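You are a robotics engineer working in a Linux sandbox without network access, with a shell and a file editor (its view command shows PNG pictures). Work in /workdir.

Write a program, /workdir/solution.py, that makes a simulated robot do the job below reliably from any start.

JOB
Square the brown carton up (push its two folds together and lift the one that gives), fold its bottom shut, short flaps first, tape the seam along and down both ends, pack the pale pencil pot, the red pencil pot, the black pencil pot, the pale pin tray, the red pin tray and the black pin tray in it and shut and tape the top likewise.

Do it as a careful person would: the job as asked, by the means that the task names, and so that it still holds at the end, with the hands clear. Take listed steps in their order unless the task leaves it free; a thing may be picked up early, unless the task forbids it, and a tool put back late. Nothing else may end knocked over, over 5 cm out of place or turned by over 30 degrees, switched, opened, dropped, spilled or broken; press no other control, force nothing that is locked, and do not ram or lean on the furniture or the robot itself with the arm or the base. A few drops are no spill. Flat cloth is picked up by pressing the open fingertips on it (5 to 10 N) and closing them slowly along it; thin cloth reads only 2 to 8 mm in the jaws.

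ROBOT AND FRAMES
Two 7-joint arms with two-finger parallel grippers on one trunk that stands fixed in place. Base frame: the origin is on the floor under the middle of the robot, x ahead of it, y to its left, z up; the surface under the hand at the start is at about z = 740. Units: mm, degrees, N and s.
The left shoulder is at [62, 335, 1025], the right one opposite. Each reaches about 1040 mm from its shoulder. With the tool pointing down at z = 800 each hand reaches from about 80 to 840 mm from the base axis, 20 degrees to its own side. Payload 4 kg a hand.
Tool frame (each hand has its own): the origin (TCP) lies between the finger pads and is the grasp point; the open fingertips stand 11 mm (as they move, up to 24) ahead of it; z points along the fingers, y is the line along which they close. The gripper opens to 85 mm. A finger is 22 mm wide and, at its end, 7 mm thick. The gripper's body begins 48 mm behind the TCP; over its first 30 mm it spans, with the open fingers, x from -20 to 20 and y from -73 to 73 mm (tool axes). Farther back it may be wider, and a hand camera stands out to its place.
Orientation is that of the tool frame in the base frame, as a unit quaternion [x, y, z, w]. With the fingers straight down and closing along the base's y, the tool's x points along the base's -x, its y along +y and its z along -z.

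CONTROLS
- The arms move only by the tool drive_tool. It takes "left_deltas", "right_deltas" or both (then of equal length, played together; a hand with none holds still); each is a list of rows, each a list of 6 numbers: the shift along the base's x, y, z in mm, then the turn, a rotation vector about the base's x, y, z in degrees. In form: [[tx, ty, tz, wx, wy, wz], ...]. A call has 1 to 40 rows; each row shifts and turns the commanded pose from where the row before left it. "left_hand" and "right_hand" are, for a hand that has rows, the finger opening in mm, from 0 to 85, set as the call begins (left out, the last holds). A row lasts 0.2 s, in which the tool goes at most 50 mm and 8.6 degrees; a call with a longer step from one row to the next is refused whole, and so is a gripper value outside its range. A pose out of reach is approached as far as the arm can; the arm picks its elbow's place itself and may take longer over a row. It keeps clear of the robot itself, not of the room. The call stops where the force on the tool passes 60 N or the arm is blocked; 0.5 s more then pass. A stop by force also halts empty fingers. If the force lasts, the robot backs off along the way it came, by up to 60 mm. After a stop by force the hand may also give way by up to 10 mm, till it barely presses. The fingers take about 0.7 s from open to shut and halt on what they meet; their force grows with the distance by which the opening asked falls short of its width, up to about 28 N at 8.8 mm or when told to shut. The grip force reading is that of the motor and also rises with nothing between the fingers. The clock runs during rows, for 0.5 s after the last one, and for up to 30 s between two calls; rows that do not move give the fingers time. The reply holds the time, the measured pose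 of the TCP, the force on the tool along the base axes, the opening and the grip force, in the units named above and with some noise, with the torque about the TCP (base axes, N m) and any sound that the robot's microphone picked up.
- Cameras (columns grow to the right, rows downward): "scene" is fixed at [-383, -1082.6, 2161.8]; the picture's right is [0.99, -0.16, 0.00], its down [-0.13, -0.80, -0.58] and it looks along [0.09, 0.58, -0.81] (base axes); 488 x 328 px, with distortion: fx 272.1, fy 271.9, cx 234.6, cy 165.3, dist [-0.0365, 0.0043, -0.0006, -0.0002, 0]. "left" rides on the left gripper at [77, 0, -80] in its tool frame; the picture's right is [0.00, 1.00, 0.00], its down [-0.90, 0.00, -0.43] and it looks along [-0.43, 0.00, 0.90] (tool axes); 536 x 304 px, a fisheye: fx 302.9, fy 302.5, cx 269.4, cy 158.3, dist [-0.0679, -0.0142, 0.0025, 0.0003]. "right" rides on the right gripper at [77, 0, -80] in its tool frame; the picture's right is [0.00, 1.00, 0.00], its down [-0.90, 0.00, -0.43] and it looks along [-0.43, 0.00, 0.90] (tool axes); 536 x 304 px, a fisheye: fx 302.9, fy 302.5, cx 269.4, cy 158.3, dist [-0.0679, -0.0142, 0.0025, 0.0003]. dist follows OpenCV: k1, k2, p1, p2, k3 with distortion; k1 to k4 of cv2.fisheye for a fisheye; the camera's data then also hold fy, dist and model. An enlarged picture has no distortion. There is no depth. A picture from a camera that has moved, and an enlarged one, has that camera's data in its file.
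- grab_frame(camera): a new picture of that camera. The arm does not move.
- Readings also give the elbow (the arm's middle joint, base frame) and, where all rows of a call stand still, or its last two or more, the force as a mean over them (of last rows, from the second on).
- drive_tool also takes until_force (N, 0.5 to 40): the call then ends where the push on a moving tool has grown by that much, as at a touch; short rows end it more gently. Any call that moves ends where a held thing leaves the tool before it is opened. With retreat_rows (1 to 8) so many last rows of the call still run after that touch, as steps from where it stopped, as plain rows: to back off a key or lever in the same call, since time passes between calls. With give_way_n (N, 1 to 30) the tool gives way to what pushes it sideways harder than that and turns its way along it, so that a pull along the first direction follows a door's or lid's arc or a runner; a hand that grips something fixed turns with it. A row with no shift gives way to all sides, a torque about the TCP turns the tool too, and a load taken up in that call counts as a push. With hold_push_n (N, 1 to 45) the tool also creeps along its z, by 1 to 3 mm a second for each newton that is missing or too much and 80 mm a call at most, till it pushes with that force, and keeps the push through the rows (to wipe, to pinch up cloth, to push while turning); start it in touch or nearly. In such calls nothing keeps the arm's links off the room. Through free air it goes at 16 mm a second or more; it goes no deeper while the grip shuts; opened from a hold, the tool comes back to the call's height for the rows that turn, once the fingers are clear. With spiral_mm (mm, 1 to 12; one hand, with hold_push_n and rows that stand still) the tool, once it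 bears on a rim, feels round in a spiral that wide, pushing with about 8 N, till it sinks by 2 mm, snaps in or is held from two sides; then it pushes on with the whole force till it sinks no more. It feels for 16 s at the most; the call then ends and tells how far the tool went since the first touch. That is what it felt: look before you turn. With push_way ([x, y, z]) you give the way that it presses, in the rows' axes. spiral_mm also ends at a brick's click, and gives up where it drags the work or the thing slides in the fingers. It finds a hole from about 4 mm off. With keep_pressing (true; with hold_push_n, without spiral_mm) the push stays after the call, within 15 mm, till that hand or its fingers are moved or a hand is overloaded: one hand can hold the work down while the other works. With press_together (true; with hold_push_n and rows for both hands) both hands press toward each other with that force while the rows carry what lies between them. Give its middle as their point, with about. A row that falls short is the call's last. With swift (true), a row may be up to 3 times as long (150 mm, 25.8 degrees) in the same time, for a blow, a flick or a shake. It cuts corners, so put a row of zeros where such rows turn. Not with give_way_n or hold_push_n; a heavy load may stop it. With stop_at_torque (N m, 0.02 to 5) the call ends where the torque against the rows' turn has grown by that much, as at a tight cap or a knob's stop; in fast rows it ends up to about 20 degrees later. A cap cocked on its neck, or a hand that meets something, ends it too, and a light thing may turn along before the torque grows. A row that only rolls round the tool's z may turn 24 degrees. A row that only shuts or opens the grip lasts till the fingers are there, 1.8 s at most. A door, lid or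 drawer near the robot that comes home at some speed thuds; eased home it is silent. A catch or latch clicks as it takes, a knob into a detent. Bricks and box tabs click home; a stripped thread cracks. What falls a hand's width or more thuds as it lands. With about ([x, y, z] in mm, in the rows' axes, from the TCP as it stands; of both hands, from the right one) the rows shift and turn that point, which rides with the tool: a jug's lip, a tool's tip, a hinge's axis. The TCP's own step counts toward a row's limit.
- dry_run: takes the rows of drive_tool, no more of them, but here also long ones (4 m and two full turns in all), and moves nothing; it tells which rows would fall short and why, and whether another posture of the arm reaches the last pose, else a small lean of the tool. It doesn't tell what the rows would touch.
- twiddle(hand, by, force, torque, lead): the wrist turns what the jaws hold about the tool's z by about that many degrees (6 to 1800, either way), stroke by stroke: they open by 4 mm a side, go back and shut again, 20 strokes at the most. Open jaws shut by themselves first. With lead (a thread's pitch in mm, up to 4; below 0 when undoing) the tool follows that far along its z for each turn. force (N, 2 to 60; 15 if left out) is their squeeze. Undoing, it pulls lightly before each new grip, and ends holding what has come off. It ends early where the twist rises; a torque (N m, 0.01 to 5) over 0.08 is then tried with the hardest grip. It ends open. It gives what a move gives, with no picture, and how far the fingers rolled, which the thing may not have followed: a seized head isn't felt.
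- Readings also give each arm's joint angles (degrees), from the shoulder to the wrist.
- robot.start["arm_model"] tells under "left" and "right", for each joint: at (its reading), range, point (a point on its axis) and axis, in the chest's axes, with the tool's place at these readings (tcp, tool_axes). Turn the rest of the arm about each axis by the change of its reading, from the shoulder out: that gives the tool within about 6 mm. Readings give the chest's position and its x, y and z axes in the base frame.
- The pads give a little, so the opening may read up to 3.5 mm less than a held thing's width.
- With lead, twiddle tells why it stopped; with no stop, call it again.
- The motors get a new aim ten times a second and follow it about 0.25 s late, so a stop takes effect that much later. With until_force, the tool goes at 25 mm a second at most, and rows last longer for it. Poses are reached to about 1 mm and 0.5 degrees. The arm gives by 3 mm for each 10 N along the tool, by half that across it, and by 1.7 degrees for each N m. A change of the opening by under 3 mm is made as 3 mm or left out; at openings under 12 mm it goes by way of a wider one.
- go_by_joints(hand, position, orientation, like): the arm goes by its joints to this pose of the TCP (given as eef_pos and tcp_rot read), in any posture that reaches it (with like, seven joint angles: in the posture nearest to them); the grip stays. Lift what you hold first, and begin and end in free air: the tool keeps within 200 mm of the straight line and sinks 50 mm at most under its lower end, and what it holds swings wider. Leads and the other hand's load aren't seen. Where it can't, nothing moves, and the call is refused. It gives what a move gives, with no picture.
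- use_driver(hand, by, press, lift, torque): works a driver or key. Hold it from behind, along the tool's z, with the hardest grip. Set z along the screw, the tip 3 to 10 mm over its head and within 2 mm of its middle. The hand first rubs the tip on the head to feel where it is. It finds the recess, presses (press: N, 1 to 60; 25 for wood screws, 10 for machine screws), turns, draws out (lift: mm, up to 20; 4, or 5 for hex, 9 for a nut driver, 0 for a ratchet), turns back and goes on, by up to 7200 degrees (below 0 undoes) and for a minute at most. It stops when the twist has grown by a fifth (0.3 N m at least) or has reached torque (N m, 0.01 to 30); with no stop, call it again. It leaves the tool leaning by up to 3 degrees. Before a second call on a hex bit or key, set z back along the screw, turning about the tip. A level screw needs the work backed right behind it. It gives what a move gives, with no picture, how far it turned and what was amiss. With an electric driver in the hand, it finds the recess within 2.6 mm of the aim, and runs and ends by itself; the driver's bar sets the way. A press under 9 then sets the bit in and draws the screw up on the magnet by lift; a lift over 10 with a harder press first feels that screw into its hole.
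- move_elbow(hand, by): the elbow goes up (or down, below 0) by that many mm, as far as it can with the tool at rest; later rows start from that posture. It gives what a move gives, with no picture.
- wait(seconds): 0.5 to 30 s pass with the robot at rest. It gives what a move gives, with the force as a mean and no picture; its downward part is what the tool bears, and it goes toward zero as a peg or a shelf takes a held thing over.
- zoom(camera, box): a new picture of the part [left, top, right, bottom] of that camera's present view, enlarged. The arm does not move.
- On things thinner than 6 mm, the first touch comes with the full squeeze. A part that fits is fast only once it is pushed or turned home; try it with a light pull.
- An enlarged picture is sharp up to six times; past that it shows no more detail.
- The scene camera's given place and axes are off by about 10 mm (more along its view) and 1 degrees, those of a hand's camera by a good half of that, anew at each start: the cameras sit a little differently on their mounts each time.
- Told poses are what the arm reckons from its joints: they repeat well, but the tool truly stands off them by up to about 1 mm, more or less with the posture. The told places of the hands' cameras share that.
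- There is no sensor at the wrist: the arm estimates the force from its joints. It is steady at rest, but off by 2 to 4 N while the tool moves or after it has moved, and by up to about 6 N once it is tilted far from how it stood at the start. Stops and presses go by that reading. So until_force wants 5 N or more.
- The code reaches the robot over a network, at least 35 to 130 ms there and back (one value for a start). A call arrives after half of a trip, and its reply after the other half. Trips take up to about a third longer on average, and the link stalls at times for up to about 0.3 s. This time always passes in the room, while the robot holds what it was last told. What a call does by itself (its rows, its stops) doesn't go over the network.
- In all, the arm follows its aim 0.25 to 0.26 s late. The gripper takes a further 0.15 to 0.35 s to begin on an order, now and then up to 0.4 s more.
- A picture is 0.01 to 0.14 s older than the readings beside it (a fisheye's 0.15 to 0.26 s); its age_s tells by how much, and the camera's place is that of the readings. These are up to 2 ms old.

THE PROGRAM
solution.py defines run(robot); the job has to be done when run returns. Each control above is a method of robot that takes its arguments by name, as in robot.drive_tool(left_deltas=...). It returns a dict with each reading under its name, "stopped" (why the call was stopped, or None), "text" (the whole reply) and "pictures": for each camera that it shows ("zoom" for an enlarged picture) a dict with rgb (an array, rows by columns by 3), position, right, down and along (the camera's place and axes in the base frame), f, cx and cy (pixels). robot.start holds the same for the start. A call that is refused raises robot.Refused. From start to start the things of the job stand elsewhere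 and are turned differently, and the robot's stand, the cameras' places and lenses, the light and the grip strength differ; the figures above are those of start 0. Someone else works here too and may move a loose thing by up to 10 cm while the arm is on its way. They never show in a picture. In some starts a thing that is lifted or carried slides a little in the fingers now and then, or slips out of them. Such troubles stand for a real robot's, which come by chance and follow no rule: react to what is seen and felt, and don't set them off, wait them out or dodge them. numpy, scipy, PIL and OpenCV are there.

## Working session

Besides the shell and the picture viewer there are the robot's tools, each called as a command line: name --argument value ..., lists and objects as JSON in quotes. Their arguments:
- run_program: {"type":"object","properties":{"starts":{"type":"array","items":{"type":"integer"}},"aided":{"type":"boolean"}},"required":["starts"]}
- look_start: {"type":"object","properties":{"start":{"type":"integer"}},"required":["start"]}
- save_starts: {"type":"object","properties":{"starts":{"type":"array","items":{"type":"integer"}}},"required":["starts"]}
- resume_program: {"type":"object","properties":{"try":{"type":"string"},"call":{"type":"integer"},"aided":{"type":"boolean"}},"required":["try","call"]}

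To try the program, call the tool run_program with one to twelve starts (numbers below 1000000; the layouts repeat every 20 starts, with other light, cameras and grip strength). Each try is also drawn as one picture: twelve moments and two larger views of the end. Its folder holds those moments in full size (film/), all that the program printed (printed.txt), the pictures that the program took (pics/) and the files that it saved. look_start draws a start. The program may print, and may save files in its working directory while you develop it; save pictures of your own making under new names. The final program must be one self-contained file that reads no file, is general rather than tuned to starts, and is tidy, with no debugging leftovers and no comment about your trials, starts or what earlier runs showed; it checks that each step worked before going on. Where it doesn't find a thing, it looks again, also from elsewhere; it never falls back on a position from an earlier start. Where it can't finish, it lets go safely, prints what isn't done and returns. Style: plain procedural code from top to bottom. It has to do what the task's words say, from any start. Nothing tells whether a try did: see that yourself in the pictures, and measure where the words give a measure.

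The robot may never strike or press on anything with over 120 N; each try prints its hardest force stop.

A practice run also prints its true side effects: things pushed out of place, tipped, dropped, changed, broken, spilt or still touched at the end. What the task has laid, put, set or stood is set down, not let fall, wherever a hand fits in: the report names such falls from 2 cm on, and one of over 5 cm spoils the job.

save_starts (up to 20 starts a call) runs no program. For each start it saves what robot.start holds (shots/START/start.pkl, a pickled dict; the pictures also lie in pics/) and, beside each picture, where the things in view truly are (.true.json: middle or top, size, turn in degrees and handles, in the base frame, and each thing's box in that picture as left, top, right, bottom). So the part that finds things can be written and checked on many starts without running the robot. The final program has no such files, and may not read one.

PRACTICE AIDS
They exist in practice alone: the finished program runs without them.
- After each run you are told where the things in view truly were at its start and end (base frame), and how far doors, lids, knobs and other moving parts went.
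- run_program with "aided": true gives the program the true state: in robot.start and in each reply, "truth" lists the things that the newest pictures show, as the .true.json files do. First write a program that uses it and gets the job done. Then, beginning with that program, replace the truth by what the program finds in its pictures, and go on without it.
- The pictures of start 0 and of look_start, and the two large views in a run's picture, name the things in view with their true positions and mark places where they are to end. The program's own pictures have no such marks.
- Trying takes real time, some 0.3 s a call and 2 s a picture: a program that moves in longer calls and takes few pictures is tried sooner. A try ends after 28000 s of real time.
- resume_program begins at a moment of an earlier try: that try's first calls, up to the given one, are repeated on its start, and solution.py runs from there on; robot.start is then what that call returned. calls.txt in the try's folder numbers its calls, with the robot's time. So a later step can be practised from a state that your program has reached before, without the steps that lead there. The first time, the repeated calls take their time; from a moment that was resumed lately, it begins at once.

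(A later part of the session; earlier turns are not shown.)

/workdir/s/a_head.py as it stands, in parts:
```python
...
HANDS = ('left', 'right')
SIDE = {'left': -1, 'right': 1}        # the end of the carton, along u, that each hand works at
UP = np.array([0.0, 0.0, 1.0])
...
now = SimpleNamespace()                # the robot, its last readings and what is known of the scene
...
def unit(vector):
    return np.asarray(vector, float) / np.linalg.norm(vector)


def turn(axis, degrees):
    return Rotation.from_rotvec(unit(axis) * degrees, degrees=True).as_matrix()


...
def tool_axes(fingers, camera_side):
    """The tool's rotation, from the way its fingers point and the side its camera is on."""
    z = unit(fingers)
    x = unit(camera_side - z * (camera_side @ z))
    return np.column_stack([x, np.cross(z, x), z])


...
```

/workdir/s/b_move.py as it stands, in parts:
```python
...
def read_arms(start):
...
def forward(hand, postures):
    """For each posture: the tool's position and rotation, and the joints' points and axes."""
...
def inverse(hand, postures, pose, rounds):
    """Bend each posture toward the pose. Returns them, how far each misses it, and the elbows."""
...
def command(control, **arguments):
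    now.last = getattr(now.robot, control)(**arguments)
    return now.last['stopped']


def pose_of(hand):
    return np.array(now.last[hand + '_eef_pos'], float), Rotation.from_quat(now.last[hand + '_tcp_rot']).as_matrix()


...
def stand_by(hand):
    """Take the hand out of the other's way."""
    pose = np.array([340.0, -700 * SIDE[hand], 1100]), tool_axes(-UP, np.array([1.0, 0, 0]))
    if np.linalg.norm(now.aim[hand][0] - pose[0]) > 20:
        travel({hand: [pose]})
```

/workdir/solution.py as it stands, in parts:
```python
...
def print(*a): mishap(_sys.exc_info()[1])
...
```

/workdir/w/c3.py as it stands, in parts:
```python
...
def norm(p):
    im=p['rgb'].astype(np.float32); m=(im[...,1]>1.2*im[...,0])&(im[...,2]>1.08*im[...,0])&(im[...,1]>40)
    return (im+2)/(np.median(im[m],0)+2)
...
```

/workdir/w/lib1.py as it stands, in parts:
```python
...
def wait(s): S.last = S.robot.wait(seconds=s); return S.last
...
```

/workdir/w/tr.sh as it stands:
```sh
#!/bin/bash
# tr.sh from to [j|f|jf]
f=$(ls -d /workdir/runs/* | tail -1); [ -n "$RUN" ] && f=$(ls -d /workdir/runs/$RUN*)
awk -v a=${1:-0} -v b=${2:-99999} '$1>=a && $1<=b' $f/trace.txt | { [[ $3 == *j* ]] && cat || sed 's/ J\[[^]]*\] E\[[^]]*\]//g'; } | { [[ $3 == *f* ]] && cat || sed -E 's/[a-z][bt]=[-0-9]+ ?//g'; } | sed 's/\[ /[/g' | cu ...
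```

View /workdir/runs/068_start11/film.png

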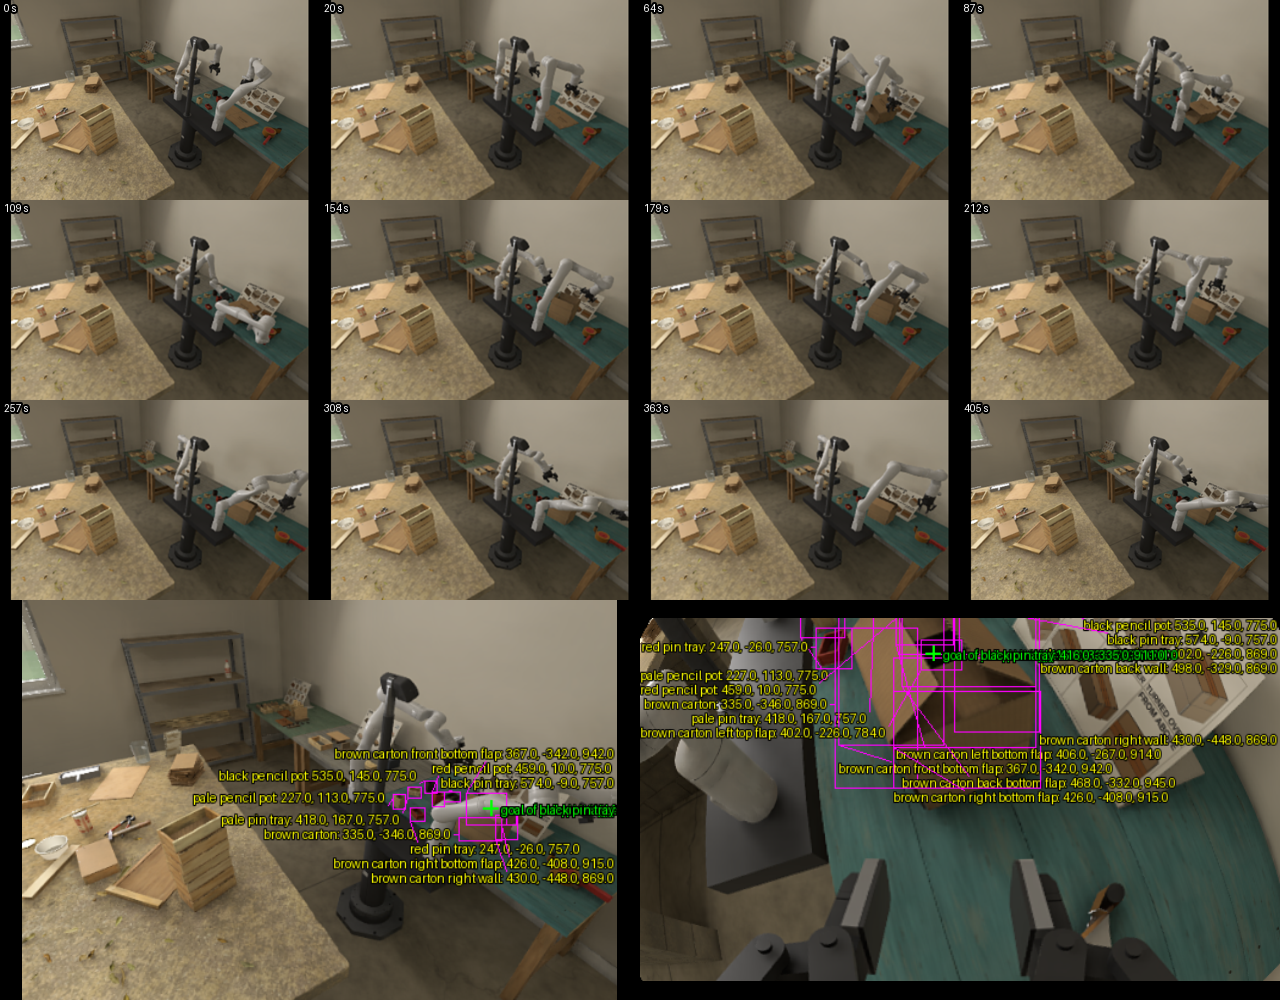

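```bash
cd /workdir; f() { sed -e 's/|.*//' -e 's/ L\[[^]]*\] F\[[^]]*\] g[0-9]* J\[[^]]*\] E\[[^]]*\] R/ R/' | grep " R\[" ; }; RUN=069_start14 w/tr.sh 205 362 j | f | cut -c1-130; echo; RUN=068_start12 w/tr.sh 336 417 j | sed -e 's/|.*//' | cut -c1-130 | sed -n '1,6p;17,40p'
```

```text
206.9 change_posture:3 R[388 -639 1090] F[2 -2 0] g85 J[55 -52 83 100 -169 -57 -122] E[-122 -605 1287] 
209.1 come_near:4 R[388 -638 852] F[2 -2 0] g45 J[60 -76 102 116 -139 -34 -125] E[-134 -687 1135] 
211.2 grip_gun:7 R[446 -618 810] F[2 -2 0] g45 J[70 -76 110 116 -135 -22 -130] E[-64 -718 1131] 
214.4 grip_gun:10 R[446 -619 772] F[1 -2 3] g45 J[72 -80 114 115 -132 -20 -128] E[-56 -726 1107] 
217.0 take:3 R[446 -618 772] F[2 -1 2] g22 J[71 -80 114 115 -132 -20 -128] E[-58 -726 1104] 
219.9 carry_gun:14 R[446 -618 1199] F[1 -1 -5] g22 J[67 -51 71 84 -159 -69 -142] E[-58 -630 1296] 
228.2 change_posture:3 R[456 -654 1200] F[2 -3 -4] g22 J[85 -62 66 61 -149 -94 4] E[35 -699 1226] 
229.8 carry_gun:14 R[456 -655 1102] F[1 -2 -4] g22 J[80 -71 69 76 -144 -84 6] E[3 -722 1166] 
241.2 lay_tape:42 R[446 -604 1001] F[2 -3 -3] g22 J[75 -79 73 96 -139 -69 2] E[-36 -730 1113] 
242.8 lay_tape:43 R[446 -591 1002] F[3 -2 -4] g22 J[75 -78 73 99 -139 -67 1] E[-38 -729 1116] 
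245.2 lay_tape:44 R[444 -580 1010] F[5 -13 -6] g22 J[74 -76 72 102 -138 -65 -2] E[-46 -723 1134] 
246.6 lay_tape:44 R[444 -582 1009] F[3 -10 -5] g22 J[74 -76 72 102 -138 -65 -1] E[-44 -724 1131] 
249.8 lay_tape:45 R[444 -582 1062] F[3 -9 -5] g22 J[75 -72 68 96 -142 -70 -2] E[-36 -716 1162] 
253.6 lay_tape:46 R[442 -554 1090] F[2 -2 -5] g22 J[74 -68 65 98 -144 -69 -5] E[-35 -706 1189] 
255.8 lay_tape:47 R[442 -561 1079] F[1 -2 4] g22 J[74 -70 66 98 -144 -69 -4] E[-37 -711 1174] 
261.0 lay_tape:48 R[430 -458 1079] F[2 -2 2] g22 J[72 -64 62 114 -145 -56 -16] E[-49 -691 1213] 
274.6 lay_tape:53 R[398 -208 1078] F[1 -2 2] g22 J[62 9 -5 123 -119 -79 -71] E[95 -275 1440] 
275.6 lay_tape:54 R[398 -208 1078] F[1 -2 2] g22 J[62 9 -5 123 -119 -79 -71] E[95 -274 1440] 
282.3 lay_tape:56 R[383 -84 1054] F[0 -2 8] g22 J[72 29 -8 105 -121 -93 -72] E[130 -136 1392] 
283.2 lay_tape:57 R[383 -84 1054] F[1 -2 8] g22 J[72 29 -8 105 -121 -93 -72] E[130 -136 1392] 
287.0 lay_tape:58 R[379 -53 1031] F[1 -2 -4] g22 J[74 36 -7 100 -121 -95 -72] E[134 -93 1365] 
289.2 lay_tape:59 R[380 -64 1030] F[-1 4 -4] g22 J[73 35 -7 103 -121 -94 -74] E[134 -103 1372] 
292.4 lay_tape:60 R[381 -65 981] F[0 3 -2] g22 J[74 40 -7 105 -120 -90 -80] E[141 -73 1348] 
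296.0 lay_tape:61 R[368 30 991] F[1 -3 -2] g22 J[78 48 -6 84 -122 -100 -70] E[131 -26 1307] 
302.6 lay_tape:65 R[401 -235 1150] F[0 -3 -4] g22 J[58 -7 -2 118 -124 -76 -55] E[38 -375 1443] 
303.8 carry_gun:14 R[401 -236 1201] F[2 -2 -3] g22 J[58 -9 -2 109 -126 -82 -47] E[30 -388 1440] 
309.9 carry_gun:14 R[446 -613 1200] F[2 -2 -3] g22 J[105 -81 13 85 -99 -118 176] E[171 -730 1095] 
310.7 carry_gun:14 R[446 -612 1200] F[1 -1 -4] g22 J[105 -81 13 85 -99 -118 175] E[171 -730 1094] 
318.2 change_posture:3 R[447 -613 1260] F[1 -2 -2] g22 J[13 38 57 47 -156 -107 111] E[318 -278 1353] 
323.5 carry_gun:14 R[446 -618 1201] F[0 -4 -4] g22 J[104 -80 14 85 -98 -118 176] E[166 -730 1103] 
327.6 withdraw:7 R[445 -616 1226] F[1 -3 -4] g22 J[104 -77 14 82 -98 -117 175] E[163 -726 1123] 
328.6 withdraw:8 R[445 -616 1225] F[1 -3 -4] g22 J[104 -77 14 82 -98 -117 175] E[163 -726 1123] 
335.2 carry_gun:14 R[445 -616 1225] F[1 -2 -6] g22 J[104 -77 14 82 -98 -117 175] E[163 -726 1123] 
341.9 change_posture:3 R[445 -616 1279] F[0 0 -4] g22 J[18 33 56 53 -151 -100 97] E[286 -265 1374] 
347.2 carry_gun:14 R[447 -618 1201] F[1 -2 -5] g22 J[104 -80 14 85 -98 -117 176] E[165 -730 1102] 
348.1 carry_gun:14 R[447 -618 1203] F[1 -2 -4] g22 J[104 -80 14 85 -98 -117 175] E[164 -731 1100] 
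354.8 change_posture:3 R[447 -618 1262] F[1 -2 -1] g22 J[16 38 59 50 -155 -103 108] E[315 -268 1353] 
360.2 carry_gun:14 R[446 -617 1202] F[2 -2 -6] g22 J[104 -80 14 86 -97 -118 175] E[167 -730 1103] 

337.1 grip_gun:10 R[390 -699 772] F[-4 0 7] g45 J[61 -82 112 112 -128 -24 -131] E[-131 -700 1088] 
339.8 take:3 R[390 -700 771] F[-2 0 5] g22 J[61 -82 112 112 -128 -24 -132] E[-130 -700 1090] 
342.7 carry_gun:14 R[390 -699 1200] F[-2 3 -6] g22 J[58 -51 72 82 -158 -70 -141] E[-105 -609 1293] 
351.0 change_posture:3 R[445 -655 1200] F[-3 2 -3] g22 J[82 -62 66 62 -150 -93 4] E[21 -697 1227] 
352.6 carry_gun:14 R[446 -655 1102] F[0 0 -1] g22 J[78 -70 69 78 -145 -82 5] E[-13 -718 1172] 
353.7 lay_tape:37 L[334 -181 1106] F[-2 1 1] g85 J[75 15 4 89 27 46 -98] E[93 224 1431] 
385.0 lay_tape:50 L[407 -265 975] F[-2 -1 -2] g85 J[31 42 -37 78 12 36 22] E[301 191 1341] 
388.6 lay_tape:51 L[478 -250 950] F[-2 -2 0] g0 J[24 58 -32 55 -21 60 -27] E[389 193 1248] 
390.7 lay_tape:52 L[478 -250 939] F[-7 4 18] g0 J[23 59 -34 56 -20 58 -26] E[395 197 1242] 
396.3 lay_tape:53 R[398 -207 1079] F[-3 0 3] g22 J[60 11 -8 122 -119 -82 -73] E[104 -264 1438] 
397.3 lay_tape:54 R[398 -207 1079] F[-4 0 3] g22 J[60 11 -8 122 -119 -82 -72] E[103 -265 1438] 
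404.0 lay_tape:56 R[385 -83 1054] F[-1 -4 6] g22 J[70 31 -9 103 -121 -96 -72] E[140 -128 1385] 
404.9 lay_tape:57 R[385 -83 1054] F[-1 -4 6] g22 J[70 31 -9 103 -121 -96 -72] E[140 -128 1385] 
408.8 lay_tape:58 R[383 -53 1030] F[-2 -2 -3] g22 J[72 38 -8 98 -121 -98 -72] E[145 -86 1357] 
411.0 lay_tape:59 R[382 -63 1030] F[-3 6 -4] g22 J[71 36 -9 100 -121 -96 -74] E[143 -100 1367] 
414.2 lay_tape:60 R[383 -63 980] F[-2 7 -4] g22 J[72 41 -8 103 -121 -92 -80] E[151 -70 1343] 
```

```bash
cd /workdir; cut -c1-170 runs/069_start15/log.txt | sed -n '/^5 tape/,/^!! 1170/p' | grep -v "roll\|grip\| put \|height" | tail -42;  RUN=069_start15 w/tr.sh 945 1030 j | sed -e 's/|.*//' | cut -c1-130 | tail -32; head -c 1500 runs/069_start15/calls.txt
```

```text
  579 upright carton [ 419 -342  -80   -1    0    2    1    1   90   90   90   90] 0.98 err [-0.2 -1.2  0. ] bb=90 bt=1 ft=0 lt=0 rt=-0 lw=89
  607 upright carton [ 423 -339  -80   -1    1    1  -16  -14   90   90   90   90] 0.96 err [-0.1  0.6  0. ] lb=90 lt=0 rt=-0 bt=-17 ft=-16 lw=89
8 pack the pale pencil pot t 606.9
  621 pale pencil pot [298.7 227.8  34.8] 1.00 err [-0.3 -1.2 -0.2]
  623 pale pencil pot [298.4 228.1  34.8] 1.00 err [-0.6 -0.9 -0.2]
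  634 upright carton [ 419 -338  -79   -1    3    0  -16  -15   90   90   90   90] 1.00 err [-4.1  1.9  0. ] lb=90 ft=-16 lt=0 bt=-17 rt=-0 lw=89
9 pack the red pencil pot t 650.6
  654 red pencil pot [501.6 -17.  -13. ] 1.00 err [-1.4 -1.   0. ]
  656 red pencil pot [501.8 -17.7 -12.9] 1.00 err [-1.2 -1.7  0.1]
  666 upright carton [ 421 -339  -80   -2    2    0  -16  -15   90   90   90   90] 0.87 err [-1.9  1.   0. ] fb=90 ft=-16 rt=-0 bt=-17 lt=0 lw=89
10 pack the black pencil pot t 682.5
  698 black pencil pot [388.2 208.8 -29.6] 0.98 err [ 0.2 -1.2 -1.6]
  700 black pencil pot [387.7 209.2 -29.9] 0.99 err [-0.3 -0.8 -1.9]
  713 upright carton [ 423 -343  -79    0   -1    3  -16  -16   90   90   90   90] 1.00 err [-0.2 -3.3  0. ] rb=90 ft=-16 rt=-0 bt=-17 lt=0 lw=89
11 pack the pale pin tray t 730.1
  742 pale pin tray [376.1 -40.   47.7] 1.00 err [-0.9 -1.  -0.3]
  744 pale pin tray [376.1 -39.8  47.6] 1.00 err [-0.9 -0.8 -0.4]
  753 upright carton [ 422 -339  -79   -1    2    1  -17  -16   90   90   90   90] 0.98  lb=90 bb=90 lt=0 bt=-17 ft=-16 rt=-0 lw=89
12 pack the red pin tray t 770.3
  784 red pin tray [580.  201.5 -65.2] 1.00 err [-0.  -0.5 -0.2]
  785 red pin tray [580.  201.8 -65.3] 1.00 err [ 0.  -0.2 -0.3]
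  816 red pin tray [438.6 -20.4 -65.4] 1.00 err [-0.4 -1.4 -0.4]
  818 red pin tray [438.9 -20.1 -65.5] 1.01 err [-0.1 -1.1 -0.5]
  827 upright carton [ 422 -341  -80   -1    2    1  -27  -21   90   90   90   90] 0.98 err [-0.7 -1.   0. ] bb=90 bt=-17 rt=-0 ft=-16 lt=0 lw=89
13 pack the black pin tray t 844.5
  851 black pin tray [358.  100.4 -36.6] 1.00 err [-2.  -0.6 -0.6]
  852 black pin tray [359.  101.2 -36.4] 0.99 err [-1.   0.2 -0.4]
  865 upright carton [ 420 -342  -80   -1    0    3   -7  -16   90   90   90   90] 0.97  rb=90 bb=90 rt=-0 bt=-17 ft=-16 lt=0
14 fold its top shut t 881.4
  888 upright carton [ 423 -339  -80   -1    2    1  -17  -15   90   90   90   90] 0.97 err [-0.4 -0.2  0. ] rb=90 rt=-0 lt=0 ft=-16 bt=-17 lw=89
  917 fold  0.00 F [1.6 2.  9.5] [1.9 2.2 3.1]
  929 fold  0.00 F [1.4 0.8 9. ] [-5.3  2.5 17.4]
  936 upright carton [ 422 -339  -80   -1   88   88   51   45   90   90   90   90] 1.00 err [0.  0.1 0. ] lb=90 rb=90 bt=52 lt=88 rt=88 ft=46 lw=89
15 tape its top t 935.6
  945 tape gun [ 501.3 -667.2   17.7] 0.94 err [0.3 1.8 0.7]
  947 tape gun [ 501.1 -668.2   18. ] 0.87 err [0.1 0.8 1. ]
  971 upright carton [ 422 -338  -80   -1   88   88   50   44   90   90   90   90] 0.98  lb=90 fb=90 lt=88 ft=46 bt=52 rt=88 lw=89
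  1064 tape gun [ 501.6 -667.6   18.4] 0.86 err [0.6 1.4 0.4]
  1080 upright carton [ 422 -339  -80   -1   88   88   82   82   90   90   90   90] 0.98 err [-0.5  0.7  0. ] rb=90 lb=90 bb=90 rt=90 lt=90 bt=90 ft=90 lw=89
  1089 tape gun [ 500.7 -668.2   17.9] 0.94 err [-0.3  0.8 -0.1]
  1091 tape gun [ 501.5 -667.8   18.4] 0.85 err [0.5 1.2 0.4]
  1115 upright carton [ 423 -338  -80   -1   88   88   80   80   90   90   90   90] 0.98  lb=90 fb=90 bb=90 lt=90 ft=90 bt=90 rt=90 lw=89
946.8 grip_gun:7 R[459 -698 810] F[-3 4 0] g45 J[74 -72 118 102 16 26 77] E[-37 -717 1160] 
950.0 grip_gun:10 R[458 -700 772] F[-1 2 1] g45 J[75 -76 120 102 19 24 79] E[-33 -727 1131] 
952.5 take:3 R[458 -700 772] F[0 0 -1] g22 J[75 -76 120 102 19 24 78] E[-32 -726 1133] 
955.3 carry_gun:14 R[458 -700 1200] F[-1 3 -5] g22 J[71 -41 98 71 -1 71 59] E[-15 -589 1348] 
959.7 change_posture:3 R[463 -689 1259] F[-3 1 -6] g22 J[45 -43 73 110 -8 13 6] E[-132 -534 1339] 
965.7 carry_gun:14 R[475 -658 1023] F[1 3 -4] g22 J[89 -45 133 79 -19 72 -123] E[72 -623 1327] 
966.6 lay_tape:37 L[331 -194 1105] F[0 0 0] g85 J[63 19 -16 85 39 54 -111] E[126 211 1423] 
970.6 lay_tape:37 L[411 -274 945] F[-1 2 -2] g80 J[28 48 -48 80 36 33 1] E[335 191 1311] 
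975.4 lay_tape:40 L[411 -277 854] F[0 2 19] g84 J[32 53 -39 85 40 20 -3] E[347 159 1281] 
977.0 lay_tape:42 R[466 -607 922] F[1 2 -5] g22 J[88 -49 134 97 -20 54 -114] E[65 -644 1306] 
978.5 lay_tape:43 R[463 -594 922] F[1 1 -5] g22 J[87 -48 133 99 -20 52 -114] E[62 -639 1311] 
980.9 lay_tape:44 R[462 -583 930] F[1 -6 -6] g22 J[86 -45 131 103 -21 49 -113] E[56 -625 1326] 
984.0 lay_tape:45 R[461 -582 984] F[1 -3 -6] g22 J[85 -40 129 100 -22 56 -117] E[51 -594 1352] 
987.8 lay_tape:46 R[458 -558 1011] F[-1 2 -5] g22 J[82 -34 126 103 -24 56 -117] E[44 -561 1376] 
989.9 lay_tape:47 R[458 -564 1001] F[2 1 6] g22 J[84 -36 128 102 -25 57 -117] E[48 -576 1366] 
991.3 lay_tape:47 R[458 -564 1002] F[1 4 1] g22 J[83 -36 128 102 -25 57 -117] E[47 -573 1368] 
992.4 lay_tape:47 R[458 -565 1001] F[2 2 4] g22 J[83 -36 128 102 -25 57 -117] E[48 -575 1367] 
997.6 lay_tape:48 R[442 -463 1001] F[0 0 4] g22 J[78 -28 118 119 -34 47 -113] E[34 -519 1400] 
999.3 lay_tape:50 L[411 -274 895] F[1 0 0] g85 J[30 50 -43 83 37 26 -1] E[342 176 1297] 
1002.6 lay_tape:51 L[478 -255 870] F[0 2 -2] g0 J[17 68 -50 62 1 46 -38] E[433 222 1186] 
1004.6 lay_tape:52 L[479 -254 861] F[-2 8 21] g0 J[17 69 -50 63 1 44 -36] E[436 224 1180] 
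1010.2 lay_tape:53 R[399 -213 1000] F[-6 0 -8] g22 J[103 101 140 133 -63 72 -114] E[-14 77 944] 
1011.6 lay_tape:54 R[399 -213 1000] F[-5 1 -8] g22 J[103 100 140 133 -63 71 -114] E[-16 77 947] 
1018.2 lay_tape:56 R[378 -89 976] F[-5 0 1] g22 J[104 118 148 113 -60 93 -134] E[-10 35 826] 
1019.0 lay_tape:57 R[378 -89 976] F[-5 0 1] g22 J[104 118 148 113 -60 93 -134] E[-10 35 826] 
1022.8 lay_tape:58 R[374 -67 964] F[-5 0 -6] g22 J[103 120 149 108 -61 96 -137] E[-5 26 809] 
1024.9 lay_tape:59 R[374 -67 964] F[-5 0 -6] g22 J[103 120 149 108 -61 96 -137] E[-5 26 809] 
1026.3 lay_tape:59 R[374 -67 964] F[-5 0 -6] g22 J[103 120 149 108 -61 96 -137] E[-5 26 809] 
1027.8 withdraw:7 L[479 -255 885] F[2 2 0] g0 J[18 67 -50 61 0 47 -38] E[429 221 1197] 
1 1.2 s drive_tool
2 5.2 s drive_tool
3 6.2 s drive_tool
4 6.2 s grab_frame
5 6.3 s grab_frame
6 8.9 s drive_tool
7 8.9 s grab_frame
8 9.0 s grab_frame
9 12.0 s drive_tool
10 12.1 s grab_frame
11 12.1 s grab_frame
12 15.1 s drive_tool
13 15.1 s grab_frame
14 15.2 s grab_frame
15 36.5 s drive_tool
16 39.6 s drive_tool
17 39.7 s grab_frame
18 41.7 s drive_tool
19 41.7 s grab_frame
20 44.9 s drive_tool
21 47.2 s drive_tool
22 49.8 s drive_tool
23 52.1 s drive_tool
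24 53.4 s drive_tool
25 53.5 s grab_frame
26 55.5 s drive_tool
27 66.2 s go_by_joints
28 70.0 s drive_tool
29 70.0 s grab_frame
30 70.1 s grab_frame
31 72.3 s drive_tool
32 72.3 s grab_frame
33 72.4 s grab_frame
34 75.3 s drive_tool
35 77.1 s drive_tool
36 85.6 s drive_tool
37 89.6 s drive_tool
38 94.3 s drive_tool
39 96.1 s drive_tool
40 98.2 s drive_tool
41 113.1 s go_by_joints
42 116.5 s drive_tool
43 117.5 s drive_tool
44 117.5 s grab_frame
45 117.6 s grab_frame
46 128.7 s drive_tool
47 141.4 s go_by_joints
48 156.1 s go_by_joints
49 157.6 s drive_tool
50 157.6 s grab_frame
51 157.7 s grab_frame
52 164.3 s drive_tool
53 166.0 s drive_tool
54 174.4 s drive_tool
55 175.7 s drive_tool
56 177.5 s drive_tool
57 179.8 s drive_tool
58 194.0 s go_by_joints
59 198.7 s drive_tool
60 199.7 s drive_tool
61 199.7 s grab_frame
62 199.8 s grab_frame
63 200.9 s drive_tool
64 204.3 s drive_tool
65 204.3 s grab_frame
66 204.4 s grab_frame
67 207.5 s drive_tool
68 211.2 s drive_tool
69 218.5 s drive_tool
70 222.4 s drive_tool
71 224.
```

```bash
cd /workdir; grep -h "snap" runs/069*/trace.txt runs/068*/trace.txt | sed -e 's/ R\[.*heard/ heard/' | cut -c1-80 | tr '\n' ';'; cat s/a_head.py s/b_move.py > solution.py; cat >> solution.py <<'E'

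def cands(hand,pose):
    bearing = SIDE[hand] * np.degrees(np.arctan2(pose[0][1] + SIDE[hand] * 330, pose[0][0] - 60))
    seeds = np.array([[bearing + 0.8 * swivel, 30, swivel, 90, twist, 70, 0] for swivel in range(-70, 71, 20) for twist in (0, 90, -90)], float)
    postures, miss, el = inverse(hand, seeds, pose, 35)
    P=postures[(miss<1)&(el[:,2]>1150)]; P = np.vstack([P, P * [1, 1, 1, 1, 1, -1, 1] + [0, 0, 0, 0, 180, 0, 180]])
    P = np.vstack([P, P * [1, -1, 1, 1, 1, 1, 1] + [180, 0, 180, 0, 0, 0, 0]])
    P=(P+180)%360-180; L=now.arm[hand].range
    return P[((P>L[:,0]+8)&(P<L[:,1]-8)).all(1)]
def run(robot):
    np.set_printoptions(precision=0,suppress=True,linewidth=200)
    now.robot, now.last, now.held, now.heard = robot, robot.start, None, ''
    now.aim = {hand: pose_of(hand) for hand in HANDS}; read_arms(robot.start); stand_by('left')
    r=robot.dry_run(right_deltas=[[0,-200,50,0,0,90],[0,0,0,0,0,170],[0,0,0,0,0,170]]); f=open('x.txt','w'); print([k for k in r],r['text'],file=f)
    rng=np.random.default_rng(1)
    for i in range(60):
        pose=np.array([rng.uniform(330,520),rng.uniform(-650,-300),rng.uniform(1120,1230)]), turn([0,1,0],-rng.uniform(0,55))@turn(UP,rng.uniform(-180,180))@tool_axes(-UP,np.array([1.,0,0]))
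        P=cands('right',pose)
        if not len(P): continue
        q0=np.array(now.last['right_joint angles']); P=P[np.argsort(np.abs(P-q0).sum(1))]; q=P[int(len(P)*rng.random()**2)]
        pts=forward('right',np.linspace(q0,q,40))[0]; d=unit(pts[-1]-pts[0]); t=np.clip((pts-pts[0])@d,0,np.linalg.norm(pts[-1]-pts[0]))
        stray=np.linalg.norm(pts-pts[0]-t[:,None]*d,axis=1).max(); sink=min(pts[0,2],pts[-1,2])-pts[:,2].min(); t0=robot.wait(seconds=0.5)['time']
        s='stray %3.0f sink %3.0f dJ %s '%(stray,sink,q-q0)
        try:
            command('go_by_joints',hand='right',position=pose[0].tolist(),like=q.tolist(),orientation=Rotation.from_matrix(pose[1]).as_quat().tolist())
            s+='t %.1f off %.0f'%(now.last['time']-t0,np.abs(now.last['right_joint angles']-q).max())
        except robot.Refused as e: s+='REF '+str(e)[:200 if i<12 else 45]
        print(s,file=f,flush=True)
E
```

```text
296.0 lay_tape:61 heard: snap;352.6 lay_tape:61 heard: snap;984.0 lay_tape:45 heard: rip, snap, rip, rip;1033.4 withdraw:8 heard: snap;1128.8 lay_tape:45 heard: snap, rip, rip;1178.0 withdraw:8 heard: snap;1279.1 lay_tape:45 heard: rip, snap, rip, rip;1325.9 withdraw:8 heard: snap;1430.7 lay_tape:45 heard: rip, snap, rip, rip;1473.3 lay_tape:60 heard: rip, snap, rip;1506.2 change_posture:3 heard: snap;1584.2 lay_tape:45 heard: rip, snap, rip, rip;1630.2 lay_tape:60 heard: rip, snap, rip;431.1 carry_gun:14 heard: snap;
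```

run_program --starts '[0]' --aided true

```text
start 0: the program ran to its end; ended at 571 s after 123 calls; force stops 0; side effects: none; picture: runs/070_start0/film.png
truly, at the start (base frame, mm): brown carton middle [473.0, -307.0, 742.0], turned -105.0 degrees; pale pencil pot middle [357.0, 175.0, 775.0], turned 55.0 degrees; brown carton inside top [432.0, -296.0, 823.0], turned -105.0 degrees; red pencil pot middle [357.0, 45.0, 775.0], turned -108.0 degrees; black pencil pot middle [603.0, 117.0, 775.0], turned -4.0 degrees; pale pin tray middle [345.0, -67.0, 757.0], turned -99.0 degrees; red pin tray middle [484.0, -78.0, 757.0], turned -170.0 degrees; black pin tray middle [511.0, 44.0, 757.0], turned -16.0 degrees; brown carton left wall middle [481.0, -278.0, 748.0], turned to 2.0 degrees (shut 90.0, open 0.0); brown carton left bottom flap middle [399.0, -256.0, 748.0], turned to 0.0 degrees (shut 90.0, open 0.0); brown carton front bottom flap middle [387.0, -284.0, 742.0], turned to 0.0 degrees (shut 90.0, open 0.0); brown carton back wall middle [431.0, -462.0, 751.0], turned to 178.0 degrees (shut 90.0, open 0.0); brown carton back bottom flap middle [345.0, -438.0, 751.0], turned to 0.0 degrees (shut 90.0, open 0.0); brown carton left top flap middle [563.0, -301.0, 748.0], turned to 0.0 degrees (shut 90.0, open 0.0); brown carton front top flap middle [558.0, -331.0, 742.0], turned to 0.0 degrees (shut 90.0, open 0.0); brown carton back top flap middle [516.0, -485.0, 751.0], turned to 0.0 degrees (shut 90.0, open 0.0)
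truly, at the end (base frame, mm): brown carton middle [473.0, -307.0, 742.0], turned -105.0 degrees; pale pencil pot middle [357.0, 175.0, 775.0], turned 55.0 degrees; brown carton inside top [432.0, -296.0, 823.0], turned -105.0 degrees; red pencil pot middle [357.0, 45.0, 775.0], turned -108.0 degrees; black pencil pot middle [603.0, 117.0, 775.0], turned -4.0 degrees; pale pin tray middle [345.0, -67.0, 757.0], turned -99.0 degrees; red pin tray middle [484.0, -78.0, 757.0], turned -170.0 degrees; black pin tray middle [511.0, 44.0, 757.0], turned -16.0 degrees; peen hammer middle [328.0, 562.0, 788.0], turned -90.0 degrees; paper label middle [546.0, 570.0, 816.0], turned -90.0 degrees; brown carton back bottom flap middle [345.0, -438.0, 751.0], turned to 0.0 degrees (shut 90.0, open 0.0); brown carton back wall middle [431.0, -462.0, 751.0], turned to 178.0 degrees (shut 90.0, open 0.0); label feeder middle [599.0, 570.0, 777.0], turned -90.0 degrees; brown carton back top flap middle [516.0, -485.0, 751.0], turned to 0.0 degrees (shut 90.0, open 0.0)
truly, parts that move: brown carton left wall turns from 90 (shut) to 0 (open) degrees: 2 at the start, 2 to 2 on the way, 2 at the end; brown carton left bottom flap turns from 90 (shut) to 0 (open) degrees: 0 at the start, 0 to 0 on the way, 0 at the end; brown carton front bottom flap turns from 90 (shut) to 0 (open) degrees: 0 at the start, 0 to 0 on the way, 0 at the end; brown carton back wall turns from 90 (shut) to 0 (open) degrees: 178 at the start, 178 to 178 on the way, 178 at the end; brown carton back bottom flap turns from 90 (shut) to 0 (open) degrees: 0 at the start, 0 to 0 on the way, 0 at the end; brown carton left top flap turns from 90 (shut) to 0 (open) degrees: 0 at the start, 0 to 0 on the way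, 0 at the end; brown carton front top flap turns from 90 (shut) to 0 (open) degrees: 0 at the start, 0 to 0 on the way, 0 at the end; brown carton back top flap turns from 90 (shut) to 0 (open) degrees: 0 at the start, 0 to 0 on the way, 0 at the end
```

```bash
cd /workdir; cat $(ls -d runs/* | tail -1)/x.txt | tr -s ' ' | sed 's/\.//g'
```

```text
['stopped', 'text', 'right hand would fall short', 'truth', 'pictures'] right hand would fall short: row 1, 2, 3 (row 1: joint 6, 7 at its end (1 is at the shoulder); short by 1120 mm and 490 degrees; another posture of the arm reaches the last pose)
stray 139 sink 61 dJ [ 15 68 78 34 -88 -55 -156] t 83 off 5
stray 246 sink 0 dJ [ -4 -67 -54 -76 -93 -152 -80] t 98 off 6
stray 378 sink 0 dJ [ 23 49 62 46 131 176 -18] t 99 off 10
stray 114 sink 83 dJ [-284 -18 -266 -25 7 20 141] t 136 off 15
stray 554 sink 0 dJ [ 283 -8 203 -4 -133 -180 -7] t 158 off 10
stray 374 sink 0 dJ [-241 47 -199 17 161 139 27] t 116 off 1
stray 166 sink 149 dJ [227 -25 231 -7 -8 39 7] t 112 off 11
stray 46 sink 25 dJ [-255 -10 -248 -6 -14 -16 -39] t 121 off 12
stray 276 sink 0 dJ [ 106 -25 95 36 173 -153 60] t 95 off 4
stray 42 sink 11 dJ [-69 32 -37 -20 -10 -9 -80] t 48 off 11
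stray 3 sink 0 dJ [ 43 4 36 -5 9 3 -23] t 29 off 3
stray 316 sink 10 dJ [ -1 -32 -3 29 -196 146 -66] t 106 off 1
stray 480 sink 0 dJ [ 77 55 60 -64 210 -179 -29] t 132 off 0
stray 704 sink 0 dJ [ 110 -48 35 23 -310 17 -24] t 212 off 1
stray 493 sink 0 dJ [ 6 -14 32 -37 184 198 79] t 167 off 4
stray 213 sink 0 dJ [-117 65 -51 14 -59 1 -6] t 59 off 1
stray 25 sink 0 dJ [-22 -59 -58 60 12 -51 126] t 70 off 3
stray 15 sink 0 dJ [ 18 32 4 -42 11 26 -60] t 38 off 6
stray 166 sink 0 dJ [ 132 -44 102 -22 43 21 -115] t 65 off 5
stray 438 sink 0 dJ [ -33 3 -21 21 -185 -182 -30] t 112 off 5
stray 390 sink 0 dJ [ 12 45 32 6 132 161 114] t 91 off 9
stray 55 sink 22 dJ [-124 -17 -105 2 11 -5 -26] t 62 off 16
stray 330 sink 5 dJ [ 128 12 101 8 165 -133 -99] t 110 off 10
stray 1 sink 0 dJ [ -2 -15 -5 -2 21 -2 216] t 120 off 7
stray 8 sink 0 dJ [ 16 20 19 16 -23 5 -236] t 122 off 8
stray 138 sink 138 dJ [-169 -30 -179 -12 6 20 216] t 124 off 9
stray 323 sink 102 dJ [ 133 19 176 13 -192 121 -51] t 124 off 5
stray 126 sink 121 dJ [-211 -15 -283 -32 53 -1 -82] t 126 off 20
stray 27 sink 16 dJ [ 72 -18 71 8 -10 6 86] t 51 off 1
stray 16 sink 0 dJ [ -33 8 -5 14 -12 -20 -204] t 111 off 2
stray 10 sink 0 dJ [ 38 3 36 10 -22 -22 36] t 25 off 1
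stray 349 sink 0 dJ [ 139 -40 63 -38 -74 -131 18] t 72 off 2
stray 264 sink 0 dJ [ 16 64 80 29 101 152 75] t 94 off 7
stray 297 sink 0 dJ [ -50 -45 -71 -24 -135 -151 -52] t 110 off 8
stray 19 sink 0 dJ [ 67 -5 16 -14 22 -11 -47] t 34 off 7
stray 375 sink 0 dJ [-78 -6 -69 40 168 148 84] t 114 off 5
stray 346 sink 0 dJ [-177 23 -68 -27 115 -148 159] t 94 off 7
stray 9 sink 0 dJ [104 -11 72 27 10 31 22] t 54 off 1
stray 236 sink 29 dJ [-116 45 -127 -17 -146 121 -138] t 96 off 7
stray 29 sink 0 dJ [ 22 -2 -27 10 28 -20 114] t 64 off 9
stray 96 sink 84 dJ [ 8 -36 92 3 -77 29 -140] t 80 off 3
stray 2 sink 0 dJ [ 3 15 -3 -22 8 3 114] t 64 off 10
stray 76 sink 63 dJ [ -2 36 -99 13 75 8 49] t 50 off 1
stray 12 sink 2 dJ [ -60 -0 -8 15 -28 -39 -203] t 110 off 1
stray 24 sink 0 dJ [ 40 25 12 -8 49 10 129] t 73 off 3
stray 22 sink 0 dJ [ -30 -10 -23 15 -25 3 -120] t 66 off 5
stray 47 sink 27 dJ [ 77 -19 57 -45 -7 38 10] t 41 off 3
stray 372 sink 2 dJ [ 97 -57 121 50 -189 -127 -57] t 103 off 0
stray 701 sink 0 dJ [-179 -5 -129 -43 303 -68 153] REF it found no way there; nothing moved
stray 12 sink 0 dJ [ 32 -2 -7 -6 24 -23 57] t 37 off 3
stray 303 sink 0 dJ [-123 15 -48 -16 114 130 39] t 79 off 1
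stray 28 sink 0 dJ [ 37 37 23 -53 14 35 -33] t 31 off 2
stray 19 sink 0 dJ [-89 -28 -52 64 -52 -49 159] t 87 off 12
stray 30 sink 6 dJ [ 17 16 -1 -32 59 29 -281] t 148 off 7
stray 3 sink 0 dJ [ 14 9 1 -22 8 16 19] t 18 off 3
stray 43 sink 27 dJ [126 -8 140 26 -28 -9 85] t 73 off 9
stray 772 sink 84 dJ [ 91 -20 -266 7 -17 -32 -20] REF it found no way there; nothing moved
stray 47 sink 36 dJ [-116 -22 -117 10 3 -22 78] t 58 off 2
stray 15 sink 0 dJ [ -6 -28 -12 34 -21 -18 20] t 22 off 6
stray 7 sink 0 dJ [ -6 17 3 -20 15 16 -8] t 16 off 1
```

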